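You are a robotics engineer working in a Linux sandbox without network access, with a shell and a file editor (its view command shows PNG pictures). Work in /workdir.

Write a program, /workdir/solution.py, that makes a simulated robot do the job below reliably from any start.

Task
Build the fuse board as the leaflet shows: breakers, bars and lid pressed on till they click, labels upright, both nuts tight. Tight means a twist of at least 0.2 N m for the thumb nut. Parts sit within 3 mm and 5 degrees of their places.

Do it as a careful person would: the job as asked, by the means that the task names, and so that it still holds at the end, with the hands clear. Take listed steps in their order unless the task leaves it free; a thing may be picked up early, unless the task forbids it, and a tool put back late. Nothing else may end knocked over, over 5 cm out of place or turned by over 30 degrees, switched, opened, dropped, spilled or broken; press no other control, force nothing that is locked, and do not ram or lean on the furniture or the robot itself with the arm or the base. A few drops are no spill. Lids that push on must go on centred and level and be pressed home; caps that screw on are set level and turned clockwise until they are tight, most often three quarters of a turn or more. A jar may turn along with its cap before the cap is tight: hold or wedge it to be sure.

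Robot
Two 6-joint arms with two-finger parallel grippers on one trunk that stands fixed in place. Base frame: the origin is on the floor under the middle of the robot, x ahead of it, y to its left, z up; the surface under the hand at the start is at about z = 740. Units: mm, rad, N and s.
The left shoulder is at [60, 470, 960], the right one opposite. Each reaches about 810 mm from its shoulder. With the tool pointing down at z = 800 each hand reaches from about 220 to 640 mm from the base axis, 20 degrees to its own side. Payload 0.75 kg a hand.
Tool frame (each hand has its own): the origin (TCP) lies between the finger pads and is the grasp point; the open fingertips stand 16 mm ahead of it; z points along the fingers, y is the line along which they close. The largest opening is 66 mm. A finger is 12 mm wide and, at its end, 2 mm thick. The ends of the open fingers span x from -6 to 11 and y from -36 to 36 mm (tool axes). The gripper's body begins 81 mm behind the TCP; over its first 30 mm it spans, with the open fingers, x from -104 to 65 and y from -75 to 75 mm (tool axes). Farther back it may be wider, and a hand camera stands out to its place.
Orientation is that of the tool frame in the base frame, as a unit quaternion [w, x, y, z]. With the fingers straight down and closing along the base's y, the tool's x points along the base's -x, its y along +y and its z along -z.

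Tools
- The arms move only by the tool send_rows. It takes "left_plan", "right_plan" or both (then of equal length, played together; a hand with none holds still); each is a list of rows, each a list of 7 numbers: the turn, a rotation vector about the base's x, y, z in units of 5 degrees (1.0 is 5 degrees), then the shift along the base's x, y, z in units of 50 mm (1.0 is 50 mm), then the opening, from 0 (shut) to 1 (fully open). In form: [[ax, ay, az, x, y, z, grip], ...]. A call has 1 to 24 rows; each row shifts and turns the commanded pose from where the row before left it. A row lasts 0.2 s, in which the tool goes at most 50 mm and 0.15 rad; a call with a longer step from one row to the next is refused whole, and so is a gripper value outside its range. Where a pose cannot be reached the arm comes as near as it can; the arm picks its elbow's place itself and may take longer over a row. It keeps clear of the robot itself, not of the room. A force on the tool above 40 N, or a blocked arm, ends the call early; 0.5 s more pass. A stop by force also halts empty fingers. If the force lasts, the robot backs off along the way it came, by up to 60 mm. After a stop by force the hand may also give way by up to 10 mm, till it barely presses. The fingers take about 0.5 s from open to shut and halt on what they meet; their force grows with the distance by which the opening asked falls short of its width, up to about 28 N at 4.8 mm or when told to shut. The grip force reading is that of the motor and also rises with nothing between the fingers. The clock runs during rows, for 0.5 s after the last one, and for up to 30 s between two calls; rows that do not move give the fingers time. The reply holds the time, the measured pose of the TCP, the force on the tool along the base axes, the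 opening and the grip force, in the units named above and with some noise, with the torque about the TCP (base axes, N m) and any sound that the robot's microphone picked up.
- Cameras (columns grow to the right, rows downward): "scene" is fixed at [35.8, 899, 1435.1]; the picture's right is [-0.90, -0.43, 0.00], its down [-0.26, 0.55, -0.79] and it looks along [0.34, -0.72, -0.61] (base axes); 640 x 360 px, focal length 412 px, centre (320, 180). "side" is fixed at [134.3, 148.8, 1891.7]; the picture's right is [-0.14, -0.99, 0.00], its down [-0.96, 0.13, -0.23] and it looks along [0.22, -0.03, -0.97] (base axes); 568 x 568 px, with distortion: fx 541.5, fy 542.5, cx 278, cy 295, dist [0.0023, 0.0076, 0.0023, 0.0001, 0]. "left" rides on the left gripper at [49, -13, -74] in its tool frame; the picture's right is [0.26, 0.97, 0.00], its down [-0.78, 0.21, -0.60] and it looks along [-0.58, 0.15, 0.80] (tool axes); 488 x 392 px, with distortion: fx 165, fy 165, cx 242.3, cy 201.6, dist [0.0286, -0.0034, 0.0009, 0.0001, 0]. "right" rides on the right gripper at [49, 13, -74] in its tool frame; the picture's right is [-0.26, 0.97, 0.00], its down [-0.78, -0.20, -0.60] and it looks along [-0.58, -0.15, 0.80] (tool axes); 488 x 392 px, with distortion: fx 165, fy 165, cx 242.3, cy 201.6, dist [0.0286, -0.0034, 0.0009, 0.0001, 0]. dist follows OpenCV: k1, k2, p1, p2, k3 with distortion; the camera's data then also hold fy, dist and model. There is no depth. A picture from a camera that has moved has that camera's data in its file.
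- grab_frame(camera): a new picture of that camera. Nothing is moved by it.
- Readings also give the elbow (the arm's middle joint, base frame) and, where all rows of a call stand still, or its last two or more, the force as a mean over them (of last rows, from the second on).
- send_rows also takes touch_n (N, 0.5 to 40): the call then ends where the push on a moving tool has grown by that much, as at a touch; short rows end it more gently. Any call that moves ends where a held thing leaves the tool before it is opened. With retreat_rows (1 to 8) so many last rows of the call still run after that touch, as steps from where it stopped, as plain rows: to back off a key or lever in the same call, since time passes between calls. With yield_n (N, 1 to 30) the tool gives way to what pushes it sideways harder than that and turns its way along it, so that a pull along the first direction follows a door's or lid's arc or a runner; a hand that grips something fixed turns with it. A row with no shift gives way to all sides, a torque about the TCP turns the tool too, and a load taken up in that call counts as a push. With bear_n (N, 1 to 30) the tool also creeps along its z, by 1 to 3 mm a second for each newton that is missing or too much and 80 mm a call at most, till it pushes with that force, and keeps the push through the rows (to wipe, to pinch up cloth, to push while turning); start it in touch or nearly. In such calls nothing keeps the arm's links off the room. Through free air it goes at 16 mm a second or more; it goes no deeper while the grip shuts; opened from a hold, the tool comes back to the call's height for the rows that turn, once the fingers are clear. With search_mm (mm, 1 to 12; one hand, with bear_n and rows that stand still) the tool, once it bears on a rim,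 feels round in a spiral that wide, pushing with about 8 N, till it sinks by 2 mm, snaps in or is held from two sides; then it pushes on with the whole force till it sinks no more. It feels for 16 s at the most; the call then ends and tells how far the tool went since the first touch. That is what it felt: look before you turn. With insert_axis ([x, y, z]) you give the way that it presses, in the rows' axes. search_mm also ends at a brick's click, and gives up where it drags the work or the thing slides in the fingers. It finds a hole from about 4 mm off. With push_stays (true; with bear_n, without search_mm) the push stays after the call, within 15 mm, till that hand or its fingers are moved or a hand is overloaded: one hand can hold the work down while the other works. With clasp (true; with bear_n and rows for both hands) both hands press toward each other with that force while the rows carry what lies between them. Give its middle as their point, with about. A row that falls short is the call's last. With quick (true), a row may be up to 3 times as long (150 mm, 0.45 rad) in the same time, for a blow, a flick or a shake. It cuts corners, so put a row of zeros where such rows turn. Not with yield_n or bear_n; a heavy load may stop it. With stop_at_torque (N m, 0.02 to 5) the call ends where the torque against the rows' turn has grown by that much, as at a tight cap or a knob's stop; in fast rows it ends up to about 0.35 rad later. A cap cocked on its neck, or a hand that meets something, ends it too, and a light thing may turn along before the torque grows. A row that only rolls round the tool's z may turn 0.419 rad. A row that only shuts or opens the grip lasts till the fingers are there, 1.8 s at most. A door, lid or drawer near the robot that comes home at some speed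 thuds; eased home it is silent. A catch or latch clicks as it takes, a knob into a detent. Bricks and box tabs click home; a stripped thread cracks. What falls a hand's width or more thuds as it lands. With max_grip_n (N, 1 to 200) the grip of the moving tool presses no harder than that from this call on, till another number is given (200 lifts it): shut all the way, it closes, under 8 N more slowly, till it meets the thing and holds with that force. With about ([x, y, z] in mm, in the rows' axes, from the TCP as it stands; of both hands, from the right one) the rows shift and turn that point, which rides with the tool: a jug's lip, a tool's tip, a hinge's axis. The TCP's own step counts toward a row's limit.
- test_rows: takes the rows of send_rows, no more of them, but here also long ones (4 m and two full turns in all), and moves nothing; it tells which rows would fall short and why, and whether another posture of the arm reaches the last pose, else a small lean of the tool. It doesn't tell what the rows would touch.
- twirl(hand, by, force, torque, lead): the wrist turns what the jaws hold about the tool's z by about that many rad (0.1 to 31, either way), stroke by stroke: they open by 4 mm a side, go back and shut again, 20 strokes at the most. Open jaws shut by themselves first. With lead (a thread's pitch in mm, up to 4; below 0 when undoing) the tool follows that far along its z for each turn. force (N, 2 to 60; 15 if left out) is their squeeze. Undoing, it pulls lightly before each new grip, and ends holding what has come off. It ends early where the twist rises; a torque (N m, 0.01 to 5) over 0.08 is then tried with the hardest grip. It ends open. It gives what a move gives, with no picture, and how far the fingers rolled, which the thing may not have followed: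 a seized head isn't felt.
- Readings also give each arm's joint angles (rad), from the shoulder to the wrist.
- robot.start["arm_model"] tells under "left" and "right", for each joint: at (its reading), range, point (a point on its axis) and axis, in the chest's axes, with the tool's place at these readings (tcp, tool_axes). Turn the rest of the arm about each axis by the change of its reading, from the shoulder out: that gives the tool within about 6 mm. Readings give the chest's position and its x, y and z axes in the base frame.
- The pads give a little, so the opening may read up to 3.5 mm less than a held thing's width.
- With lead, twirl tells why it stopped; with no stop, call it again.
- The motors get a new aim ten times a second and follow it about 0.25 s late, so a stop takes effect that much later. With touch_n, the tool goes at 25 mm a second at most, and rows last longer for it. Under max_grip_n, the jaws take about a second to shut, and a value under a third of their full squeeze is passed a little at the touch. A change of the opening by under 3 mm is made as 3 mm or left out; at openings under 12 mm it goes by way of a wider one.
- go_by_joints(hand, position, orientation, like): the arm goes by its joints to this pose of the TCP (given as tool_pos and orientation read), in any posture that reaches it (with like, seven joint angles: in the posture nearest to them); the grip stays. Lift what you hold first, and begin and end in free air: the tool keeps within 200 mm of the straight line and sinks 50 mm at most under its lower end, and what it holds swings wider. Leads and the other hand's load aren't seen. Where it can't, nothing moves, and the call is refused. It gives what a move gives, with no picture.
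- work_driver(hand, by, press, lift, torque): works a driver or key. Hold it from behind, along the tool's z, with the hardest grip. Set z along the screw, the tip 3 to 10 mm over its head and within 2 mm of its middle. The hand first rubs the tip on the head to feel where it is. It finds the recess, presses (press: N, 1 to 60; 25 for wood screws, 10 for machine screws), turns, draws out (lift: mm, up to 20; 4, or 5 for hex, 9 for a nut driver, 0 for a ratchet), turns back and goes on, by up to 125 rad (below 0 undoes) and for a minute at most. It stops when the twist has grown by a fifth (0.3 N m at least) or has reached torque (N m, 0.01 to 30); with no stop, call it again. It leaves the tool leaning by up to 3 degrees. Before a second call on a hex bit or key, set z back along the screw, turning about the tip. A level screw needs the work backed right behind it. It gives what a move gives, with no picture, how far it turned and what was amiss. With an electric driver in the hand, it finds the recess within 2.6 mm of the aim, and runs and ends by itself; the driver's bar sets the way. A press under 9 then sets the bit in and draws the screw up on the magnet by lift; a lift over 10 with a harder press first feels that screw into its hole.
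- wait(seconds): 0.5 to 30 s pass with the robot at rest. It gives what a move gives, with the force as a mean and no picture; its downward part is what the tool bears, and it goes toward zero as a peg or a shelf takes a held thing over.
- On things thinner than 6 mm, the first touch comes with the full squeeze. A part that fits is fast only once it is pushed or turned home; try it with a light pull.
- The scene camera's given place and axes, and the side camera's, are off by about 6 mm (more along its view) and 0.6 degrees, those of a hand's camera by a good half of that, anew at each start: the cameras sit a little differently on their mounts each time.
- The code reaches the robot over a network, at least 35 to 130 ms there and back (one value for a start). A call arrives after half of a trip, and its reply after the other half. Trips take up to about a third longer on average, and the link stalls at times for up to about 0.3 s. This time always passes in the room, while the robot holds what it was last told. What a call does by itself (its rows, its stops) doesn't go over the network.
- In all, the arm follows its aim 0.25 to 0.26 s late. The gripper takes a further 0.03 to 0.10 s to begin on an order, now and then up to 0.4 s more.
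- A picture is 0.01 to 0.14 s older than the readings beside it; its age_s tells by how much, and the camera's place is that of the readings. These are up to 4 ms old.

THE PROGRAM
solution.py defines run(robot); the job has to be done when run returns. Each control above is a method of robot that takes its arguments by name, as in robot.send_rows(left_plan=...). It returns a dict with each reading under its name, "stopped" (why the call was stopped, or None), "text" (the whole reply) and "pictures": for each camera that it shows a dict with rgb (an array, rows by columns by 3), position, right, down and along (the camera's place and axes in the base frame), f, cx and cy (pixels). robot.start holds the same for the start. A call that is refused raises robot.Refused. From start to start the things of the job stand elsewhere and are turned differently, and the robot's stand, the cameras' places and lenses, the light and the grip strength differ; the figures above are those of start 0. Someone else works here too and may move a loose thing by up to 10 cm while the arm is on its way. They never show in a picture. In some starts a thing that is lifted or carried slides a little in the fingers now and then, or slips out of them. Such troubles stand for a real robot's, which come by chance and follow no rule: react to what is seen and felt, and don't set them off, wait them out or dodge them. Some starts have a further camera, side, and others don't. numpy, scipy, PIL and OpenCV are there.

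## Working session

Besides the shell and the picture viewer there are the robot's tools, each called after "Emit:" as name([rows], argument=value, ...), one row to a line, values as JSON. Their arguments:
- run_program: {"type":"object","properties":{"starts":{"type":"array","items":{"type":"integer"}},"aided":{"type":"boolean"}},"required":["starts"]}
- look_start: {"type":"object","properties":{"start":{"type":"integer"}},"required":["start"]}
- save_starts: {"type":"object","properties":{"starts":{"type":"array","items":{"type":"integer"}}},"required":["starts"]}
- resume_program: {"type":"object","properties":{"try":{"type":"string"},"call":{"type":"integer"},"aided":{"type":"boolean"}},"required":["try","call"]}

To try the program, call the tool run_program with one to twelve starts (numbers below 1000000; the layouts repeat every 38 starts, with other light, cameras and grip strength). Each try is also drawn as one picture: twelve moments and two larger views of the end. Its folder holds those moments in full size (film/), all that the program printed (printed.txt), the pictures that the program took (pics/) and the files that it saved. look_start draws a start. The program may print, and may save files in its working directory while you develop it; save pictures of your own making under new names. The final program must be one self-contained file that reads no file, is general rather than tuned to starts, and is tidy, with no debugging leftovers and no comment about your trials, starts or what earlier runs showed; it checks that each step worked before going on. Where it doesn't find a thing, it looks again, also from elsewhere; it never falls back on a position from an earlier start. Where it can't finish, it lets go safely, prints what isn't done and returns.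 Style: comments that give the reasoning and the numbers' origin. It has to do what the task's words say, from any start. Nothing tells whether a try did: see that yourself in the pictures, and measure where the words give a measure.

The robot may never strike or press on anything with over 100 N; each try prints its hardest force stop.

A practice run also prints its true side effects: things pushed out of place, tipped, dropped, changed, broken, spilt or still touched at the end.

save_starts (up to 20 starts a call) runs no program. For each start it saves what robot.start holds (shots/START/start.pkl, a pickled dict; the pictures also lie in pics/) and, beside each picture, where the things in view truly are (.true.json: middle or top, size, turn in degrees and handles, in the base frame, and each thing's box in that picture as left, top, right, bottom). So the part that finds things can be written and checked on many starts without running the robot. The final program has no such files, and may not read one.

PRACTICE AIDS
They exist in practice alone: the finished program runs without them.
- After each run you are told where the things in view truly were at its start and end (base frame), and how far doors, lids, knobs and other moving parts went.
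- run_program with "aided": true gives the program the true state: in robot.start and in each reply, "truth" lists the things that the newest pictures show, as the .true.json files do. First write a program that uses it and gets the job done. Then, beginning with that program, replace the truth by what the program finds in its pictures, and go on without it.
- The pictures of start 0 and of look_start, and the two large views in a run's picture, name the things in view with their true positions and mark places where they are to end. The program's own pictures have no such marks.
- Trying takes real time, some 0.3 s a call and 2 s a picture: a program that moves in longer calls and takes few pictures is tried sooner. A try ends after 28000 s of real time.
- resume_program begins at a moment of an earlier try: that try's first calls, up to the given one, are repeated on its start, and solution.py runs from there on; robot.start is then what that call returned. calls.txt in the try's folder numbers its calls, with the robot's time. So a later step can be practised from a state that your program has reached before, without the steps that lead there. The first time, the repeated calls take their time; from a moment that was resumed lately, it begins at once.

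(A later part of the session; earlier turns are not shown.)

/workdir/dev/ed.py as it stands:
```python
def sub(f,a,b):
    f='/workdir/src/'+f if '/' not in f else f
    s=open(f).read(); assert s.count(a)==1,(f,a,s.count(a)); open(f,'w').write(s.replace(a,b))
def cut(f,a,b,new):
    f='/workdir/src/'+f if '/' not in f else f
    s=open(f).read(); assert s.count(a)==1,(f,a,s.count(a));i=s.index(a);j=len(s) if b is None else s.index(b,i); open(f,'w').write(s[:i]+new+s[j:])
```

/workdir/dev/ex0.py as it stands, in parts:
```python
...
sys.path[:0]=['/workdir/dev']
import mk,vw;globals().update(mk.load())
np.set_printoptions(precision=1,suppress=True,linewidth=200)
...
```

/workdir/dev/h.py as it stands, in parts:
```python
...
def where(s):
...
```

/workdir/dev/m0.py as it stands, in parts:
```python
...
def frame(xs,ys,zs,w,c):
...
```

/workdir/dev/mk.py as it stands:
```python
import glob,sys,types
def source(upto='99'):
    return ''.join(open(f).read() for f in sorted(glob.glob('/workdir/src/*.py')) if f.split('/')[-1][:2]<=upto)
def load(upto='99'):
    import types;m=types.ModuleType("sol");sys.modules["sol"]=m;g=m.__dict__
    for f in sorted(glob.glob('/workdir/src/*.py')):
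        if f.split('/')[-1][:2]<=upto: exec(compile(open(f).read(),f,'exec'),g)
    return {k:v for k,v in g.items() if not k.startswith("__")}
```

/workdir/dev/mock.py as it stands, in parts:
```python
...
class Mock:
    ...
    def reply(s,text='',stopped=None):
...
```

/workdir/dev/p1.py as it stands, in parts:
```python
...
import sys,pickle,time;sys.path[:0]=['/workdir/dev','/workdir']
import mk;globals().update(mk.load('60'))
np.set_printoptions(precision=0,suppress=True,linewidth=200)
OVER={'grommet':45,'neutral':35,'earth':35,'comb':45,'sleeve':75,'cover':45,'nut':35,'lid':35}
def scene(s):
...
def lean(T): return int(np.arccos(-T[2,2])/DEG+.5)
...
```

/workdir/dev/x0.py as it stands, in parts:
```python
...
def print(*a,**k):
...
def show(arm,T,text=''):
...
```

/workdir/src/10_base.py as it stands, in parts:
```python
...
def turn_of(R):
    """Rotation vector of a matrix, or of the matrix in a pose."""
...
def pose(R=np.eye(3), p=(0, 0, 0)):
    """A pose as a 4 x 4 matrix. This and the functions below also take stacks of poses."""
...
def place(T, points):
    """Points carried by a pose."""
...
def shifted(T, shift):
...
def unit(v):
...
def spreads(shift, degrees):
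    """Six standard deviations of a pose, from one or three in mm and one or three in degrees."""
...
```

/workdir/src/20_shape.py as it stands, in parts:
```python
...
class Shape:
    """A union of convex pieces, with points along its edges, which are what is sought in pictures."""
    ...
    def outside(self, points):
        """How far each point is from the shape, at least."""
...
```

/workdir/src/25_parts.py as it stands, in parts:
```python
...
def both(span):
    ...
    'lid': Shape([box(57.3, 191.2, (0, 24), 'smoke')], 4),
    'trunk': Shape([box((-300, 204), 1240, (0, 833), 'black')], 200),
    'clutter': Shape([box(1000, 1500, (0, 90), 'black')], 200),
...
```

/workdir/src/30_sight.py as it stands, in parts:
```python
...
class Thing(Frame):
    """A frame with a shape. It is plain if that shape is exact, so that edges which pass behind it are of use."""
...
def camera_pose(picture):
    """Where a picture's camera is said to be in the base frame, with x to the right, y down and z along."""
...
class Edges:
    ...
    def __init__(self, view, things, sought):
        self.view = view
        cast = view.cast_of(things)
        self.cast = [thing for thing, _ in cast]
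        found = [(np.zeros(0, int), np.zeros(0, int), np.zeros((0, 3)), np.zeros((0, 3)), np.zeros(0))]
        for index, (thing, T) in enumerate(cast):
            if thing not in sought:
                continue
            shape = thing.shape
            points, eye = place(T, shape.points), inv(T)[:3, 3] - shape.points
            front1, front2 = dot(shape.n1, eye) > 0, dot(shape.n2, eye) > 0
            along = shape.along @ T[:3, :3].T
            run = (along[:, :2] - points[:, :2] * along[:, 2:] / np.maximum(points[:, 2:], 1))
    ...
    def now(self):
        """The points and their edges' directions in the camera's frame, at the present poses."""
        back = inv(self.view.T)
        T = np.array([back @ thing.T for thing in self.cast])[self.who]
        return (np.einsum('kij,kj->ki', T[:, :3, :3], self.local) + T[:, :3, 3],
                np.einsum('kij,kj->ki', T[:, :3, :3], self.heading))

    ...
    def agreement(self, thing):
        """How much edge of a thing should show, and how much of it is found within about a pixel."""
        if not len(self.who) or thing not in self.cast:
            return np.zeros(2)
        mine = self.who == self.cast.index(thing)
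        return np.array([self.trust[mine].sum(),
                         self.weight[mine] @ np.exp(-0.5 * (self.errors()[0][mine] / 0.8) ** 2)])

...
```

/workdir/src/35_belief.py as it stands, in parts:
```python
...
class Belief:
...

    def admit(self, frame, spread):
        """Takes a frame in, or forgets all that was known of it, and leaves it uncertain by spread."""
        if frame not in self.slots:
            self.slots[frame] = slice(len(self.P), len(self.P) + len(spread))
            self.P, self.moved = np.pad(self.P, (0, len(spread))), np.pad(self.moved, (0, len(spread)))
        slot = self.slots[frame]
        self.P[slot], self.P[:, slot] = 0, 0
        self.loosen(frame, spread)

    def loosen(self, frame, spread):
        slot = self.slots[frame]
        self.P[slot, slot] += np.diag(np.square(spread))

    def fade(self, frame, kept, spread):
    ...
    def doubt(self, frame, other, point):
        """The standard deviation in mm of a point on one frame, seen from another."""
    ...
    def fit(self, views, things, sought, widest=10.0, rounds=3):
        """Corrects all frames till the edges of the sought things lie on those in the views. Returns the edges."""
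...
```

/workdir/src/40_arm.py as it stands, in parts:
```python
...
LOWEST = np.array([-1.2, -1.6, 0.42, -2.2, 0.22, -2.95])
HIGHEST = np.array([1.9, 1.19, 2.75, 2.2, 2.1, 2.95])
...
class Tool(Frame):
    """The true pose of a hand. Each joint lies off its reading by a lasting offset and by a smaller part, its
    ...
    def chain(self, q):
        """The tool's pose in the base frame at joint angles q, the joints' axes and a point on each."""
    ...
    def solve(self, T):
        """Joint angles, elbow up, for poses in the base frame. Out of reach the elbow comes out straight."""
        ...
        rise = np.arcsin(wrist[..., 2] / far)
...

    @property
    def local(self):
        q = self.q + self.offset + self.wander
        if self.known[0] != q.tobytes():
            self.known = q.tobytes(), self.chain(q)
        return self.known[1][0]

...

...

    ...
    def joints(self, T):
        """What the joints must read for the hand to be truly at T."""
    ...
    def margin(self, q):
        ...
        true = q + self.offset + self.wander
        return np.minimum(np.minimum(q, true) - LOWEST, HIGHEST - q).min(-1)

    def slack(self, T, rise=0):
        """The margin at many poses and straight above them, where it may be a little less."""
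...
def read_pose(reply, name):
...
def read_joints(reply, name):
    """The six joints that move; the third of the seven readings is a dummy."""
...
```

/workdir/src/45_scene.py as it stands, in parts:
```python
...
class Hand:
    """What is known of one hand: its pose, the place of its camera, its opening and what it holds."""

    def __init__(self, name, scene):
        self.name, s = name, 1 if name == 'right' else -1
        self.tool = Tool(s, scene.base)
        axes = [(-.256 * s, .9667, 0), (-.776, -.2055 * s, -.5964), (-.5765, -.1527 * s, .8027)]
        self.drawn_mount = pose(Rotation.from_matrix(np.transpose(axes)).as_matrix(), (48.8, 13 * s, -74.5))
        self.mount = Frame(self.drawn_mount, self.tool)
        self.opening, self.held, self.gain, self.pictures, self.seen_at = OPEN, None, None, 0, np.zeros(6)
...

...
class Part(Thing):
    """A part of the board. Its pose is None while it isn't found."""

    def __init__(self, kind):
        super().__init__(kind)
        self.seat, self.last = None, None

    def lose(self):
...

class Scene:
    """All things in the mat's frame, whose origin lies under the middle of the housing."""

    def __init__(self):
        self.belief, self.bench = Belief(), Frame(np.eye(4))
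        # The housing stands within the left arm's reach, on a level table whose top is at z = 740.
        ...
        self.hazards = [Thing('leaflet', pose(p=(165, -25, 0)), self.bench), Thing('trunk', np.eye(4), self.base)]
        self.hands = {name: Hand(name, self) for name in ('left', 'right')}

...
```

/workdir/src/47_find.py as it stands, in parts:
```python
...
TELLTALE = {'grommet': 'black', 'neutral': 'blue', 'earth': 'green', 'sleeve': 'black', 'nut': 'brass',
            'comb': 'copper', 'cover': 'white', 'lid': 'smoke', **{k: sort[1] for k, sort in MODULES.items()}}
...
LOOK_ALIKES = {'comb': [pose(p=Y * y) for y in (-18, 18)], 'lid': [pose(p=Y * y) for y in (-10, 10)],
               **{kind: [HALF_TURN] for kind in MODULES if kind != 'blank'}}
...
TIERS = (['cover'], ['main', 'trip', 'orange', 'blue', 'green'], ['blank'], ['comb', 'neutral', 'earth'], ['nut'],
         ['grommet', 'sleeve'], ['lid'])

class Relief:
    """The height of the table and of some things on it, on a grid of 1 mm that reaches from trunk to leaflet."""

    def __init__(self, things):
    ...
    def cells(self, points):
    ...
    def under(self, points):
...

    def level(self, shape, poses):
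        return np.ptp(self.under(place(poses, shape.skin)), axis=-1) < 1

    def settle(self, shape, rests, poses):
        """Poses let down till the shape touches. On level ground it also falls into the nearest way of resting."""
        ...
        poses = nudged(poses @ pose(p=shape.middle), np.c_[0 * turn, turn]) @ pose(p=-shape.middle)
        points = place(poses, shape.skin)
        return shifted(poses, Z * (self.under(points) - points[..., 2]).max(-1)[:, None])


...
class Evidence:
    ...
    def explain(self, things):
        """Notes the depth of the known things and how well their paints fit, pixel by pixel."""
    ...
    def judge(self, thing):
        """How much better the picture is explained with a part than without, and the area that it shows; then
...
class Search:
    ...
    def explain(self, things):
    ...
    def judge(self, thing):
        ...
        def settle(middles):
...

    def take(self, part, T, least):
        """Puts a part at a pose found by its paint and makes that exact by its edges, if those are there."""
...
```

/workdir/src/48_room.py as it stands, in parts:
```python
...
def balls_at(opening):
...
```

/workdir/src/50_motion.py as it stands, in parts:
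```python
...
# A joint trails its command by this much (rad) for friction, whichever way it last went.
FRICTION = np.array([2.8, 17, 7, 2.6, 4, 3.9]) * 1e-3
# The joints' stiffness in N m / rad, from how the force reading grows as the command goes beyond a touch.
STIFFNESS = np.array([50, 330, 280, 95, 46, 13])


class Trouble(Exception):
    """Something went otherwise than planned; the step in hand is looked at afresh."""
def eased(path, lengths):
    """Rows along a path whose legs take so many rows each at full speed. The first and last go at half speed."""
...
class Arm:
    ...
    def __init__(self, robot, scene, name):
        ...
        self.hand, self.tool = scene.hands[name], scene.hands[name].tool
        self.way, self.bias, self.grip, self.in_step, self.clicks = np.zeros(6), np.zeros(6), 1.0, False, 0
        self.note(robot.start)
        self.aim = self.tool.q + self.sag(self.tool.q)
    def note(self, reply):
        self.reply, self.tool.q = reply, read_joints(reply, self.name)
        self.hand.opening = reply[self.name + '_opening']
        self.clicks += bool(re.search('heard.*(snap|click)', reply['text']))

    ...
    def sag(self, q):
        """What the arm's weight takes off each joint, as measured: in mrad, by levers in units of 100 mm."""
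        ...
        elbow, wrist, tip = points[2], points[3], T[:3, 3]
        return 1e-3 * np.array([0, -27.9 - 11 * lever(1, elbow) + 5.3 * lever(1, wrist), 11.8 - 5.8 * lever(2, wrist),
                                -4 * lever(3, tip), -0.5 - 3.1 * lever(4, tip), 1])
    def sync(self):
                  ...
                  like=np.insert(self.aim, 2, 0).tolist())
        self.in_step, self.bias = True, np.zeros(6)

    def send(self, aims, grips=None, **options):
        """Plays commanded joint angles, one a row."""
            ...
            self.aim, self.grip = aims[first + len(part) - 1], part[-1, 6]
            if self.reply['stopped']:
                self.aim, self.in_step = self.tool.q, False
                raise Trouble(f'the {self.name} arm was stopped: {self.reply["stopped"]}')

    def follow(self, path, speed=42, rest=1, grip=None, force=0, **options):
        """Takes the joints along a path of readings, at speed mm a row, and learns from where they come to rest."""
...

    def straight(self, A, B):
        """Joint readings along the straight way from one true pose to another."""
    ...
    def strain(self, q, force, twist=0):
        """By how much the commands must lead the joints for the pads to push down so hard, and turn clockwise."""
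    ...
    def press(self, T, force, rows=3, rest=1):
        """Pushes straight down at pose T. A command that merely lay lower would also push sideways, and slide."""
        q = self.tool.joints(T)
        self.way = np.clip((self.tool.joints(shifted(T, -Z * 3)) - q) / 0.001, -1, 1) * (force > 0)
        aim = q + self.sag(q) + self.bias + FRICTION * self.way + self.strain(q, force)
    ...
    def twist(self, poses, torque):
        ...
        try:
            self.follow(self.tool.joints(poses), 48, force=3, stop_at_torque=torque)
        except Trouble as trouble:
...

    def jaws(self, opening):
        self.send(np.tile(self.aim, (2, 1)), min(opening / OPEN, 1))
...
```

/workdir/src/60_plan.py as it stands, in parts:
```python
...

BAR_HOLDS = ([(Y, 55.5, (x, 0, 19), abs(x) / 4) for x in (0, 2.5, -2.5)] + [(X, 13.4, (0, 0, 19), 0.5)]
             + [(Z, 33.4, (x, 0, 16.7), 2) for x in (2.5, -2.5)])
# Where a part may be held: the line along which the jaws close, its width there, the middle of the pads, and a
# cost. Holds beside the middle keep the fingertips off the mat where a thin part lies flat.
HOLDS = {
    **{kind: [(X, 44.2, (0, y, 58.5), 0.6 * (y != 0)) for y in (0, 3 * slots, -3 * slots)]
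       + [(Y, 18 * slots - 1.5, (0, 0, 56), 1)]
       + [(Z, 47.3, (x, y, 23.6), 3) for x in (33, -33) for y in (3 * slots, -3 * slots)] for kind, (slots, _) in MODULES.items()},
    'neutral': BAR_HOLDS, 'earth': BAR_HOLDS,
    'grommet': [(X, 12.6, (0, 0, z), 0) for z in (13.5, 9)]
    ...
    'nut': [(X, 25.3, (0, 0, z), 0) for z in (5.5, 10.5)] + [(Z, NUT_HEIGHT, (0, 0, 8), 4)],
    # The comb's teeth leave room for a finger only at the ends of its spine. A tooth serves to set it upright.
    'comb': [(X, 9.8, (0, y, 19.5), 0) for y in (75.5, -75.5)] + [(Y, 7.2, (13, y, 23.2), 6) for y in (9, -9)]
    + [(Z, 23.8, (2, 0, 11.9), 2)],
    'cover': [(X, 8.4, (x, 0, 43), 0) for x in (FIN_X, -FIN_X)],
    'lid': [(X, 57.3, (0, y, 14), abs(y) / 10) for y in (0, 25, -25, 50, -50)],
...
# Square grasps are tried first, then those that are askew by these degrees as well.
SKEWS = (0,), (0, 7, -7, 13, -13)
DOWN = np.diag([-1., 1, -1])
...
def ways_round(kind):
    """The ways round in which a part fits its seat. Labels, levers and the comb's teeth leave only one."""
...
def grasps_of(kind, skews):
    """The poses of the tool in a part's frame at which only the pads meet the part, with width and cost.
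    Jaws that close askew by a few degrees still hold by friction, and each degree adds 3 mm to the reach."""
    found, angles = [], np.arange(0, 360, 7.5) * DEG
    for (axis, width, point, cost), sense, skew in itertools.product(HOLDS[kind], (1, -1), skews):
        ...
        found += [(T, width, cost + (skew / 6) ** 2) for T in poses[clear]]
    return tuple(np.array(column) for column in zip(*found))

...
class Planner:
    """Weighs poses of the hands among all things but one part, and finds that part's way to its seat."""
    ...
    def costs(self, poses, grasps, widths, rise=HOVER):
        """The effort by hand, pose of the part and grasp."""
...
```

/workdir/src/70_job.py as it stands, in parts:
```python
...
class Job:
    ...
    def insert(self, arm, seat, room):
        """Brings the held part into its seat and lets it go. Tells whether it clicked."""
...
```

```bash
cd /workdir && cp -r src /tmp/src_011 && cat > /tmp/e1.py <<'E'
from ed import *
# ---- belief
sub('35_belief.py','''    def admit(self, frame, spread):
''','''    def admit(self, frame, spread, pivot=None):
''')
sub('35_belief.py','''        self.loosen(frame, spread)

    def loosen(self, frame, spread):
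        slot = self.slots[frame]
        self.P[slot, slot] += np.diag(np.square(spread))
''','''        self.loosen(frame, spread, pivot)

    def loosen(self, frame, spread, pivot=None):
        """Adds to a frame's doubt. It may have turned about its origin, or about a pivot in its parent's frame."""
        slot, root = self.slots[frame], np.diag(spread)
        if pivot is not None:
            root[:3, 3:] = np.cross(root[3:, 3:], frame.local[:3, 3] - pivot).T
        self.P[slot, slot] += root @ root.T
''')
# ---- arm
sub('40_arm.py','''        return np.minimum(np.minimum(q, true) - LOWEST, HIGHEST - q).min(-1)
''','''        # A nearly straight wrist has to roll far for a small move, so its margin counts half.
        return np.minimum((np.minimum(q, true) - LOWEST) * (1, 1, 1, 1, 0.5, 1), HIGHEST - q).min(-1)
''')
sub('25_parts.py',"box((-300, 204), 1240, (0, 833), 'black')","box((-300, 208), 1240, (0, 862), 'black')")
sub('25_parts.py',"""    'trunk': Shape(""","""    # The robot keeps its hands some 25 mm off its trunk, whose top is at z = 833.
    'trunk': Shape(""")
# ---- scene
sub('45_scene.py','''    def __init__(self, name, scene):
        self.name, s = name, 1 if name == 'right' else -1
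        self.tool = Tool(s, scene.base)
        axes = [(-.256 * s, .9667, 0), (-.776, -.2055 * s, -.5964), (-.5765, -.1527 * s, .8027)]
        self.drawn_mount = pose(Rotation.from_matrix(np.transpose(axes)).as_matrix(), (48.8, 13 * s, -74.5))
''','''    def __init__(self, name, scene, start):
        self.name, self.tool = name, Tool(1 if name == 'right' else -1, scene.base)
        self.drawn_mount = inv(read_pose(start, name)) @ camera_pose(start['pictures'][name])
''')
sub('45_scene.py','''    def __init__(self):
        self.belief, self.bench''','''    def __init__(self, start):
        self.belief, self.bench''')
sub('45_scene.py',"Hand(name, self) for","Hand(name, self, start) for")
sub('45_scene.py','''        self.seat, self.last = None, None
''','''        self.seat, self.last, self.failed = None, None, []
''')
sub('45_scene.py','''    """A part of the board. Its pose is None while it isn't found."""''',
'''    """A part of the board. Its pose is None while it isn't found. It remembers the grasps that failed on it."""''')
sub('45_scene.py','''    @property
    def built(self):''','''    @property
    def lost(self):
        return [part for part in self.parts if part.local is None]

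    @property
    def built(self):''')
sub('30_sight.py','''        if not len(self.who) or thing not in self.cast:
            return np.zeros(2)
''','''        if not len(self.who) or thing not in self.cast or thing.local is None:
            return np.zeros(2)
''')
sub('30_sight.py','''        T = np.array([back @ thing.T for thing in self.cast])[self.who]
''','''        self.poses = [T if thing.local is None else back @ thing.T for thing, T in zip(self.cast, self.poses)]
        T = np.array(self.poses)[self.who]
''')
sub('30_sight.py','''        self.cast = [thing for thing, _ in cast]
''','''        self.cast, self.poses = zip(*cast)
''')
# ---- find
cut('47_find.py','    def level(self, shape, poses):','    def settle(','''    def footing(self, shape, poses):
        """Points on a shape and the ground under them, 2 mm inward: a part may lie right beside a step."""
        points = place(poses, shape.skin)
        return points, self.under(points + 2 * unit((place(poses, shape.middle)[..., None, :] - points) * (1, 1, 0)))

    def level(self, shape, poses):
        return np.ptp(self.footing(shape, poses)[1], axis=-1) < 1

''')
sub('47_find.py','''        points = place(poses, shape.skin)
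        return shifted(poses, Z * (self.under(points) - points[..., 2]).max(-1)[:, None])
''','''        points, ground = self.footing(shape, poses)
        return shifted(poses, Z * (ground - points[..., 2]).max(-1)[:, None])
''')
cut('47_find.py','    def take(self, part, T, least):',None,'''    def likeliest(self, part):
        """A part's pose, or a look-alike of it if that fits the paints better; the edges fit both."""
        poses = [part.T] + [part.T @ slip for slip in LOOK_ALIKES.get(part.kind, [])]
        return max(poses, key=lambda T: self.judge(Thing(part.kind, T))[0])

    def take(self, part, T, least):
        """Puts a part at a pose found by its paint and makes that exact by its edges, if those are there."""
        belief, level = self.scene.belief, self.relief.level(part.shape, T)
        part.local, part.parent = T, self.scene.bench
        for _ in range(3):
            belief.admit(part, RESTING if level else spreads(3, 8))
            edges = belief.fit([e.view for e in self.evidence], self.scene.things, [part], 8, 4)
            T, part.local = part.local, self.likeliest(part)
            if np.allclose(T, part.local):
                break
        belief.loosen(part, spreads((1, 1, 0.2), (0.3, 0.3, 2)) if level else spreads(2, 3))
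        if not is_there(part, sum(e.agreement(part) for e in edges), least):
            part.local = None
        return part.local is not None

    def find(self, parts, bars=(0.6, 0.52, 0.4)):
        """Places those of the lost parts that the pictures show."""
        # A true find mostly shows over 0.6 of its edges, a false one under 0.5. Less is put up with at last.
        for kinds, least in itertools.product(TIERS, bars):
            waiting = [part for part in parts if part.kind in kinds and part.local is None]
            if not waiting:
                continue
            self.explain(self.scene.things)
            offers = []
            for kind in sorted({part.kind for part in waiting}):
                offers += self.offers(kind, 1 + sum(TELLTALE[part.kind] == TELLTALE[kind] for part in waiting))
            for mark, offer in sorted(((self.mark(o), o) for o in offers), key=lambda entry: -entry[0]):
                part = next((part for part in waiting if part.kind == offer.kind and part.local is None), None)
                if part and mark and self.mark(offer) > 0.5 * mark and self.take(part, offer.T, least):
                    self.explain(self.scene.things)
''')
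sub('47_find.py','''

class Relief:''','''# The doubt about a part that rests on level ground.
RESTING = spreads((3, 3, 0.3), (0.5, 0.5, 5))


def is_there(part, agreement, least):
    """Whether at least that share of a part's edges was found. Those of the clear lid are faint."""
    shown, matched = agreement
    return matched >= (2 * least - 0.7 if part.kind == 'lid' else least) * (shown + 5)


class Relief:''')
# ---- motion
sub('50_motion.py','[2.8, 17, 7, 2.6, 4, 3.9]','[2.8, 21, 7, 2.6, 4, 3.9]')
sub('50_motion.py','-27.9 - 11','-31.9 - 11')
sub('50_motion.py','''STIFFNESS = np.array([50, 330, 280, 95, 46, 13])
''','''STIFFNESS = np.array([50, 330, 280, 95, 46, 13])
# The shoulder's range ends just beyond this.
SHOULDER_END = 1.215
''')
sub('50_motion.py','''        self.way, self.bias, self.grip, self.in_step, self.clicks = np.zeros(6), np.zeros(6), 1.0, False, 0
''','''        self.way, self.bias, self.grip, self.clicks = np.zeros(6), np.zeros(6), 1.0, 0
        self.in_step, self.free = False, False
''')
sub('50_motion.py','''        self.reply, self.tool.q = reply, read_joints(reply, self.name)
        self.hand.opening = reply[self.name + '_opening']
''','''        # The tool's pose is read more finely than the joints are.
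        rough = read_joints(reply, self.name)
        self.tool.q = np.clip(self.tool.solve(read_pose(reply, self.name)), rough - 0.02, rough + 0.02)
        self.reply, self.hand.opening = reply, reply[self.name + '_opening']
''')
sub('50_motion.py','''        self.in_step, self.bias = True, np.zeros(6)
''','''        self.in_step = True
''')
sub('50_motion.py','''            if self.reply['stopped']:
                self.aim, self.in_step = self.tool.q, False
                raise Trouble(f'the {self.name} arm was stopped: {self.reply["stopped"]}')
''','''            if self.reply['stopped'] or 'out of reach' in self.reply['text']:
                self.aim, self.in_step = self.tool.q, False
                raise Trouble(f'the {self.name} arm fell short: {self.reply["stopped"] or "out of reach"}')
''')
cut('50_motion.py','    def follow(self','    def straight(','''    def follow(self, path, speed=42, rest=1, grip=None, force=0, touch=False, **options):
        """Takes the joints along a path of readings, at speed mm a row. Unless the hand may touch something, it
        learns from where they come to rest."""
        start, path = self.tool.q, np.vstack([self.tool.q, path])
        T = self.tool.chain(path)[0]
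        turns = norm(turn_of(T[1:, :3, :3] @ T[:-1, :3, :3].swapaxes(1, 2)), axis=1)
        lengths = norm(np.diff(T[:, :3, 3], axis=0), axis=1), 350 * turns, 200 * np.abs(np.diff(path, axis=0)).max(1)
        wanted = eased(path, np.max(lengths, 0) / speed)
        # What the last command had beyond the model is kept in the joints that go on the same way.
        aims, way, lead = [], self.way, self.aim - start - self.sag(start) - self.bias - FRICTION * self.way
        lead, self.free = np.clip(lead, -0.008, 0.008) * self.free, False
        for q, step in zip(wanted, np.diff(wanted, axis=0, prepend=[start])):
            self.way = np.clip(self.way + step / 0.001, -1, 1)
            lead = lead * np.where(np.abs(step) > 0.0005, 0.8, 1) * (np.abs(self.way + way) > 0.5)
            aims.append(q + self.sag(q) + self.bias + FRICTION * self.way + lead + self.strain(q, force))
        self.send(self.within_limits(np.array(aims + aims[-1:] * rest)), grip, **options)
        self.free = self.in_step and not touch
        if self.free:
            gone = np.minimum(np.abs(self.tool.q - start) / 0.004, 1) * np.abs(self.way)
            self.bias += 0.1 * gone * np.clip(wanted[-1] + lead - self.tool.q, -0.006, 0.006) - 0.01 * self.bias

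    def within_limits(self, aims):
        """Halves rows that would go further than a row may: 50 mm and 0.15 rad."""
        aims[:, 1] = np.minimum(aims[:, 1], SHOULDER_END)
        for _ in range(5):
            T = self.tool.chain(np.vstack([self.aim, aims]))[0]
            steps = np.array([gap(a, b) for a, b in zip(T, T[1:])])
            long = np.flatnonzero((norm(steps[:, :3], axis=1) > 49.5) | (norm(steps[:, 3:], axis=1) > 0.148))
            if not len(long):
                return aims
            aims = np.insert(aims, long, (np.vstack([self.aim, aims])[long] + aims[long]) / 2, 0)
        raise Trouble(f'the {self.name} arm has no smooth way there')

''')
sub('50_motion.py','''        q = self.tool.joints(T)
        self.way =''','''        q, self.free = self.tool.joints(T), False
        self.way =''')
sub('50_motion.py','force=3, stop_at','force=3, touch=True, stop_at')
sub('50_motion.py','''    def jaws(self, opening):''','''    @property
    def load(self):
        return norm(self.reply[self.name + '_contact_force'])

    def jaws(self, opening):''')
E
./py /tmp/e1.py; grep -n "Scene()" dev/*.py | cut -c1-80
```

```text
dev/ex0.py:5:S=Scene()
dev/mock.py:8:        s.S=Scene();F=pickle.load(open(f'/workdir/dev/found{n}.pkl
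dev/p1.py:7:    F=pickle.load(open(f'/workdir/dev/found{s}.pkl','rb'));S=Scene()
dev/p2.py:8:    S=Scene();S.base.local=pose(p=(-531-off[0],-99-off[1],-748));out
dev/p3.py:5:    S=Scene();S.base.local=pose(p=(-531-off[0],-99-off[1],-748))
dev/sv.py:8:    S=Scene();st=lib0.load(s);V=[]
dev/t22.py:6:    P=vw.pics(f'006_start{s}');S=Scene();t0=time.time()
dev/t23.py:6:    S=Scene();cam=Frame(camera_pose(pic),S.base);v=View(pic,cam,fir
dev/t24.py:6:    st=lib0.load(s);S=Scene();t0=time.time();print(s,end='')
dev/t27.py:5:    S=Scene();k=0
dev/t29.py:5:    S=Scene()
dev/t30.py:5:    S=Scene()
dev/u5.py:3:    S=Scene();st=lib0.load(s);ims=[];out=[]
dev/x0.py:33:    R=Logged(robot);S=Scene()
```

```bash
cd /workdir && sed -i 's/S=Scene()/S=Scene(START)/' dev/ex0.py dev/p1.py dev/p2.py dev/p3.py dev/sv.py && sed -i "s/^import mk,vw;globals().update(mk.load())/import mk,vw,lib0;globals().update(mk.load());START=lib0.load(0)/" dev/ex0.py && sed -i "s/^import mk;globals().update(mk.load('60'))/import mk,lib0;globals().update(mk.load('60'));START=lib0.load(0)/" dev/p1.py && cat dev/p2.py dev/p3.py; cat > /tmp/d3.py <<'E'
import json,glob,os
for s in range(38):
    fs=glob.glob(f'/workdir/shots/{s}/**/*.true.json',recursive=True)
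    names=set()
    for f in fs:
        d=json.load(open(f))
        for t in (d if isinstance(d,list) else d.get('things',[])): names.add(t.get('name'))
    if s<2: print(s,len(fs),names)
E
python /tmp/d3.py; ls dev/found*.pkl; cat dev/lib0.py 2>/dev/null || cat lib0.py
```

```text
from p1 import *
def skewed(kind,a):
    G,W,C=grasps_of(kind)
    if a==0: return G,W
    K=[pose(p=PADS)@pose(rot(X*s*a*DEG))@pose(p=-PADS) for s in(1,-1)]
    return np.vstack([G@k for k in K]),np.r_[W,W]
for off in [(0,0),(0,50),(0,100),(0,-50),(0,-100),(50,50),(50,0),(50,-50),(50,-100),(100,-50)]:
    S=Scene(START);S.base.local=pose(p=(-531-off[0],-99-off[1],-748));out=[]
    for p,(kind,seat) in zip(S.parts,SEATS):
        P=Planner(S,p);r=[]
        for a in(0,5,10,15,20):
            G,W=skewed(kind,a);seats=shifted(seat,Z*{'comb':5,'nut':7}.get(kind,0))@ways_round(kind)
            c=P.costs(seats,G,W,OVER.get(kind,85))
            if c.min()<np.inf:
                h,i,g=np.unravel_index(c.argmin(),c.shape)
                if a or c.min()>9: out.append('%s%d:skew%d %s%d w%d c%.0f'%(kind[:5],seat[1,3],a,'lr'[h],lean(seats[i]@G[g]),W[g],c.min()))
                break
        else: out.append('%s%d:NONE'%(kind[:5],seat[1,3]))
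        p.local=p.seat=seat;p.parent=S.bench
    print(off,' | '.join(out),flush=True)
from p1 import *
import lib0
print([(t['name'],t['size']) for t in lib0.truth(0) if 'bar' in t['name']], [(t['name'],t['size'],t['tilt']) for t in lib0.truth(1) if 'bar' in t['name']])
for off,n in [((0,-50),4),((50,0),4),((50,-50),4),((50,-100),3),((100,-50),4)]:
    S=Scene(START);S.base.local=pose(p=(-531-off[0],-99-off[1],-748))
    for p,(kind,seat) in list(zip(S.parts,SEATS))[:n]: p.local=p.seat=seat;p.parent=S.bench
    kind,seat=SEATS[n];P=Planner(S,S.parts[n]);print(off,kind)
    G0,W,C=grasps_of(kind)
    for a in(0,8,15):
      for w in(55.5,13.4):
        G=np.vstack([G0[W==w]@pose(p=PADS)@pose(rot(X*s*a*DEG))@pose(p=-PADS) for s in(1,-1)]);T=seat@G;T=T[T[:,2,2]<-.2]
        for h in S.hands.values():
            sl=h.tool.slack(T,35);ok=np.flatnonzero(sl>0)
            if not len(ok): continue
            pts=place(T[ok],balls_at(w+6));hr=pts[...,2]-RADII+10-P.room.grown[(RADII,*P.room.cells(pts))]
            k=hr.min(1).argmax();b=hr[k].argmin()
            print('  skew',a,'w',w,h.name,'leans',min(lean(t) for t in T[ok]),max(lean(t) for t in T[ok]),'best',lean(T[ok][k]),'cam',T[ok][k][2,0].round(1),'head %.0f'%hr[k,b],'ball',BALLS[b],RADII[b],'at',pts[k,b])
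0 4 {'cable grommet', 'orange breaker', 'front cover', 'main switch', 'green breaker', 'spacer sleeve', 'blue breaker', 'blanking module', 'trip switch', 'earth bar', 'neutral bar'}
1 4 {'cable grommet', 'orange breaker', 'front cover', 'main switch', 'green breaker', 'spacer sleeve', 'blue breaker', 'blanking module', 'trip switch', 'earth bar', 'neutral bar'}
dev/found0.pkl
dev/found1.pkl
dev/found14.pkl
dev/found15.pkl
dev/found16.pkl
dev/found2.pkl
dev/found3.pkl
dev/found37.pkl
dev/found5.pkl
dev/found7.pkl
dev/found8.pkl
dev/found9.pkl
import pickle,json,cv2,numpy as np
def load(s): return pickle.load(open(f'/workdir/shots/{s}/start.pkl','rb'))
def truth(s):
    out={}
    for c in ['scene','side','left','right']:
        try: t=json.load(open(f'/workdir/shots/{s}/pics/000_{c}.true.json'))
        except Exception: continue
        for th in t['things']:
            key=(th['name'],tuple(th.get('centre',th.get('top',[0]))))
            out[key]=th
    return list(out.values())
def ray(p,u,v):
    K=np.array([[p['f'],0,p['cx']],[0,p.get('fy',p['f']),p['cy']],[0,0,1]])
    d=np.array(p.get('dist',np.zeros(5)),float)
    x,y=cv2.undistortPoints(np.array([[[u,v]]],float),K,d)[0,0]
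    return np.array(p['position']),x*np.array(p['right'])+y*np.array(p['down'])+np.array(p['along'])
def onz(p,u,v,z):
    o,d=ray(p,u,v); return o+d*(z-o[2])/d[2]
def tri(*obs):
    A=np.zeros((3,3));b=np.zeros(3)
    for p,u,v in obs:
        o,d=ray(p,u,v); d=d/np.linalg.norm(d); M=np.eye(3)-np.outer(d,d); A+=M;b+=M@o
    return np.linalg.solve(A,b)
```

```bash
cd /workdir && cat > /tmp/e2.py <<'E'
from ed import *
cut('60_plan.py','BAR_HOLDS = ','# Where a part may be held','''BAR_HOLDS = ([(Y, 55.5, (x, 0, 22), abs(x) / 4) for x in (0, 2.5, -2.5)]
             + [(X, 13.4, (0, y, 21), 0.5 + abs(y) / 7) for y in (0, 20, -20)]
             + [(Z, 33.4, (x, 0, 16.7), 2) for x in (2.5, -2.5)])
''')
cut('60_plan.py',"    # The comb's teeth leave room","    'cover': [","""    # The comb's teeth leave room for a finger only at the ends of its spine, or between two of them.
    'comb': [(X, 9.8, (0, y, 24), 3) for y in (75.5, -75.5)] + [(Y, 7.2, (13, y, 25.2), 0) for y in (9, -9)]
    + [(Z, 23.8, (2, 0, 11.9), 2)],
""")
sub('60_plan.py',"SKEWS = (0,), (0, 7, -7, 13, -13)","SKEWS = (), (8, 15), (15, 22, 28)")
cut('60_plan.py','    found, angles = [], np.arange','    return tuple(np.array(column)','''    found, angles, shape = [], np.arange(0, 360, 7.5) * DEG, SHAPES[kind]
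    tilts = [(0, 1)] + list(itertools.product(np.outer(skews, (1, -1)).ravel(), (1, 2)))
    for (axis, width, point, cost), sense, (skew, about) in itertools.product(HOLDS[kind], (1, -1), tilts):
        across, tilt = np.roll(axis, 1), rot(np.roll(axis, about) * skew * DEG)
        R = tilt @ rot(np.outer(angles, axis)) @ np.c_[np.cross(sense * axis, across), sense * axis, across]
        # The pads' edges meet the part's faces, or the pads meet its corners.
        width = min(width / np.cos(skew * DEG) + 0.12 * abs(skew), np.ptp(shape.hull @ tilt @ axis))
        poses = pose(R, point - R @ PADS)
        points = place(poses, balls_at(min(width + PLAY, OPEN)))
        clear = (shape.outside(points.reshape(-1, 3)).reshape(len(poses), -1) > RADII + 0.3).all(1)
        found += [(T, width, cost + (skew / 7) ** 2) for T in poses[clear & (width < OPEN - 4)]]
''')
E
./py /tmp/e2.py; cat > dev/p2.py <<'E'
from p1 import *
FIT={'comb':3,'nut':7}
for off in [(0,0),(0,50),(0,100),(0,-50),(0,-100),(50,50),(50,0),(50,-50),(50,-100),(100,-50)]:
    S=Scene(START);S.base.local=pose(p=(-532-off[0],-98-off[1],-748));out=[]
    for p,(kind,seat) in zip(S.parts,SEATS):
        P=Planner(S,p);r=[]
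        for k,sk in enumerate(SKEWS):
            G,W,C=grasps_of(kind,sk);seats=shifted(seat,Z*FIT.get(kind,2))@ways_round(kind)
            c=P.costs(seats,G,W,OVER.get(kind,85))+C
            if c.min()<np.inf:
                h,i,g=np.unravel_index(c.argmin(),c.shape);T=seats[i]@G[g]
                if k or c.min()>9 or kind=='comb': out.append('%s%d:k%d %s%d w%d c%.0f y%s cam%.1f'%(kind[:5],seat[1,3],k,'lr'[h],lean(T),W[g],c.min(),T[:3,1]*100,T[2,0]))
                break
        else: out.append('%s%d:NONE'%(kind[:5],seat[1,3]))
        p.local=p.seat=seat;p.parent=S.bench
    print(off,' | '.join(out),flush=True)
E
time ./py dev/p2.py
```

```text
(0, 0) comb0:k0 l0 w7 c2 y[   0. -100.    0.] cam0.0
(0, 50) comb0:k0 l0 w7 c1 y[   0. -100.    0.] cam0.0
(0, 100) comb0:k0 l0 w7 c1 y[   0. -100.    0.] cam0.0
(0, -50) earth-48:k1 l45 w57 c9 y[-26. -97.   0.] cam0.7 | comb0:k0 l8 w7 c8 y[   0. -100.    0.] cam0.1
(0, -100) comb0:k0 r15 w9 c10 y[100.   0.   0.] cam0.3
(50, 50) comb0:k0 l0 w7 c2 y[   0. -100.    0.] cam0.0
(50, 0) earth-48:k1 l45 w57 c9 y[-26. -97.   0.] cam0.7 | green-63:k1 l38 w45 c4 y[-99.   0. -14.] cam0.6 | blank-81:k1 l38 w45 c6 y[-99.   0. -14.] cam0.6 | comb0:k0 l8 w7 c8 y[   0. -100.    0.] cam0.1
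(50, -50) earth-48:NONE | blue-27:k1 l46 w45 c5 y[-99.   0. -14.] cam0.7 | green-45:k1 r53 w45 c7 y[99.  0. 14.] cam0.8 | green-63:k1 r46 w45 c6 y[99.  0. 14.] cam0.7 | comb0:k0 l15 w9 c10 y[-100.    0.    0.] cam0.3
(50, -100) neutr48:k1 l45 w57 c16 y[-26. -97.   0.] cam0.7 | earth-48:k1 r45 w57 c13 y[-26.  97.   0.] cam-0.7 | orang9:k1 l46 w45 c6 y[-99.   0. -14.] cam0.7 | blue-9:k1 r46 w45 c6 y[99.  0. 14.] cam0.7 | comb0:k0 r22 w9 c11 y[100.   0.   0.] cam0.4
(100, -50) neutr48:NONE | earth-48:NONE | trip36:k1 l53 w45 c11 y[99. 14.  0.] cam-0.8 | orang9:NONE | blue-9:NONE | blue-27:NONE | green-45:k2 r52 w53 c28 y[ 88. -47.   0.] cam0.8 | green-63:k2 r60 w50 c21 y[ 93. -37.   0.] cam0.9 | blank-81:k2 r52 w50 c20 y[ 93. -37.   0.] cam0.8 | comb0:k0 l30 w9 c11 y[-100.    0.    0.] cam0.5 | lid0:k1 l53 w58 c9 y[-99. -14.   0.] cam0.8
real	0m16.976s
user	0m15.536s
sys	0m1.010s
```

```bash
cd /workdir && cat > dev/p3.py <<'E'
from p1 import *
np.set_printoptions(precision=1)
for off,n in [((50,-50),4),((100,-50),3)]:
    S=Scene(START);S.base.local=pose(p=(-532-off[0],-98-off[1],-748))
    for p,(kind,seat) in list(zip(S.parts,SEATS))[:n]: p.local=p.seat=seat;p.parent=S.bench
    kind,seat=SEATS[n];P=Planner(S,S.parts[n]);print(off,kind);seat=shifted(seat,Z*3)
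    for axis,w,pts in((Y,57,[(x,0,z) for x in(0,-3,-6) for z in (22,26)]),(X,16,[(0,y,z) for y in(25,-25) for z in(22,28)])):
      for pt in pts:
        res=[]
        for skew in range(-36,37,4):
          for ln in range(-70,71,2):
            for sense in(1,-1):
              R=rot(Z*skew*DEG)@rot(axis*ln*DEG)@np.c_[np.cross(sense*axis,-Z),sense*axis,-Z];res.append((skew,ln,sense,seat@pose(R,pt-R@PADS)))
        T=np.array([r[3] for r in res]);pts_=place(T,balls_at(w+6));hr=(pts_[...,2]-RADII+10-P.room.grown[(RADII,*P.room.cells(pts_))])
        for h in S.hands.values():
            sl=h.tool.slack(T,20);ok=np.flatnonzero(hr.min(1)>.3);k=ok[sl[ok].argmax()];q=h.tool.joints(T[k])
            ok2=np.flatnonzero(sl>0);s=''
            if len(ok2): j=ok2[hr[ok2].min(1).argmax()];b=hr[j].argmin();s='| reachable: %s head %.0f ball %s at %s'%(res[j][:3],hr[j,b],BALLS[b],pts_[j,b])
            if sl[k]>-.3 or s: print('XYZ'[axis.argmax()],pt,h.name,res[k][:3],'cam %.1f'%T[k][2,0],'slack %.3f'%sl[k],(q*100).round()[1:5],s)
E
time ./py dev/p3.py
```

```text
(50, -50) earth
Y (0, 0, 22) left (-28, -46, 1) cam -0.7 slack -0.224 [141.  24. -26.  72.] 
Y (0, 0, 22) right (28, -48, -1) cam 0.7 slack -0.106 [130.  50. -34.  55.] 
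Y (0, 0, 26) left (-36, -48, 1) cam -0.7 slack -0.084 [127.  52.  -9.  51.] 
Y (0, 0, 26) right (32, -50, -1) cam 0.8 slack -0.050 [124.  62. -28.  43.] 
Y (-3, 0, 22) left (-36, -46, 1) cam -0.7 slack -0.110 [130.  47.  -8.  58.] 
Y (-3, 0, 22) right (32, -48, -1) cam 0.7 slack -0.065 [126.  59. -25.  48.] 
Y (-3, 0, 26) left (-36, -48, 1) cam -0.7 slack -0.062 [125.  57. -10.  49.] | reachable: (-32, -56, 1) head -13 ball [ 54. -14. -82.] at [-36.1  -4.   41.3]
Y (-3, 0, 26) right (36, -50, -1) cam 0.8 slack -0.028 [121.  68. -13.  38.] | reachable: (36, -54, -1) head -10 ball [ -84.    0. -130.] at [ -71.8 -144.3   45.7]
Y (-6, 0, 22) left (-36, -46, 1) cam -0.7 slack -0.085 [127.  52.  -9.  55.] | reachable: (-36, -54, 1) head -13 ball [ 54. -14. -82.] at [-35.5   2.4  41. ]
Y (-6, 0, 22) right (36, -48, -1) cam 0.7 slack -0.040 [123.  64. -12.  44.] | reachable: (36, -54, -1) head -14 ball [ -84.    0. -130.] at [ -74.8 -144.3   41.7]
Y (-6, 0, 26) left (-36, -48, 1) cam -0.7 slack -0.043 [123.  61. -11.  47.] | reachable: (-36, -54, 1) head -9 ball [ 54. -14. -82.] at [-35.5   2.4  45. ]
Y (-6, 0, 26) right (36, -50, -1) cam 0.8 slack -0.013 [120.  71. -14.  37.] | reachable: (36, -52, -1) head -5 ball [ -84.    0. -130.] at [ -74.4 -144.    51.4]
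X (0, 25, 22) left (36, -54, 1) cam -0.8 slack 0.011 [118.  79.  88.  40.] | reachable: (36, -52, 1) head 3 ball [ 13.   16.3 -26. ] at [65.1 21.4 42.5]
X (0, 25, 28) left (36, -60, 1) cam -0.9 slack 0.038 [115.  90. 134.  34.] | reachable: (36, -50, 1) head 10 ball [ 13.   16.3 -26. ] at [65.4 21.  49.7]
X (0, 25, 28) right (-36, 50, 1) cam 0.8 slack -0.255 [144.  20.  37.  68.] 
X (0, -25, 22) left (36, -60, 1) cam -0.9 slack -0.150 [134.  52.  84.  37.] 
X (0, -25, 22) right (-20, 64, -1) cam -0.9 slack -0.133 [132.  60. 128.  69.] | reachable: (-36, 52, -1) head -13 ball [ 10.  16. -70.] at [   1.9 -112.1   71.9]
X (0, -25, 28) left (36, -64, 1) cam -0.9 slack -0.114 [130.  62. 119.  31.] 
X (0, -25, 28) right (-36, 44, -1) cam -0.7 slack -0.080 [127.  49.  40.  69.] | reachable: (-36, 50, -1) head -5 ball [ 10.  16. -70.] at [   2.8 -110.9   80.3]
(100, -50) neutral
Y (0, 0, 22) left (-24, -48, -1) cam 0.7 slack 0.012 [118.  75. -28.  40.] | reachable: (-24, -48, -1) head 1 ball [ 7.6 -0.  15.5] at [83.7 73.6 29.5]
Y (0, 0, 26) left (-24, -50, -1) cam 0.8 slack 0.035 [115.  80. -34.  34.] | reachable: (-20, -48, -1) head 7 ball [ -84.    0. -130.] at [-88.1 103.3  62.8]
Y (-3, 0, 22) left (-24, -48, -1) cam 0.7 slack 0.027 [116.  78. -29.  39.] | reachable: (-24, -46, -1) head 7 ball [ -8. -60. -96.] at [  9.1 136.7  95.4]
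Y (-3, 0, 26) left (-24, -50, -1) cam 0.8 slack 0.048 [114.  83. -36.  33.] | reachable: (-24, -46, -1) head 11 ball [ -8. -60. -96.] at [  9.1 136.7  99.4]
Y (-6, 0, 22) left (-36, -48, -1) cam 0.7 slack 0.043 [115.  81.  25.  36.] | reachable: (-36, -44, -1) head 10 ball [ -8. -40. -96.] at [ 15.8 127.9  98.3]
Y (-6, 0, 26) left (-36, -48, -1) cam 0.7 slack 0.052 [114.  81.  25.  37.] | reachable: (-36, -44, -1) head 14 ball [ -8. -40. -96.] at [ 15.8 127.9 102.3]
X (0, 25, 22) left (36, -42, 1) cam -0.7 slack -0.130 [132.  39.  48.  83.] | reachable: (36, -54, 1) head -15 ball [ 10. -16. -70.] at [  1.1 113.3  69.6]
X (0, 25, 28) left (36, -44, 1) cam -0.7 slack -0.069 [126.  51.  55.  76.] | reachable: (36, -52, 1) head -7 ball [ 10. -16. -70.] at [  1.9 112.1  77.9]
X (0, -25, 22) left (36, -46, -1) cam 0.7 slack -0.247 [144.  20.  47.  82.] 
X (0, -25, 28) left (36, -50, -1) cam 0.8 slack -0.198 [139.  31.  58.  71.] 
real	0m4.886s
user	0m4.608s
sys	0m0.203s
```

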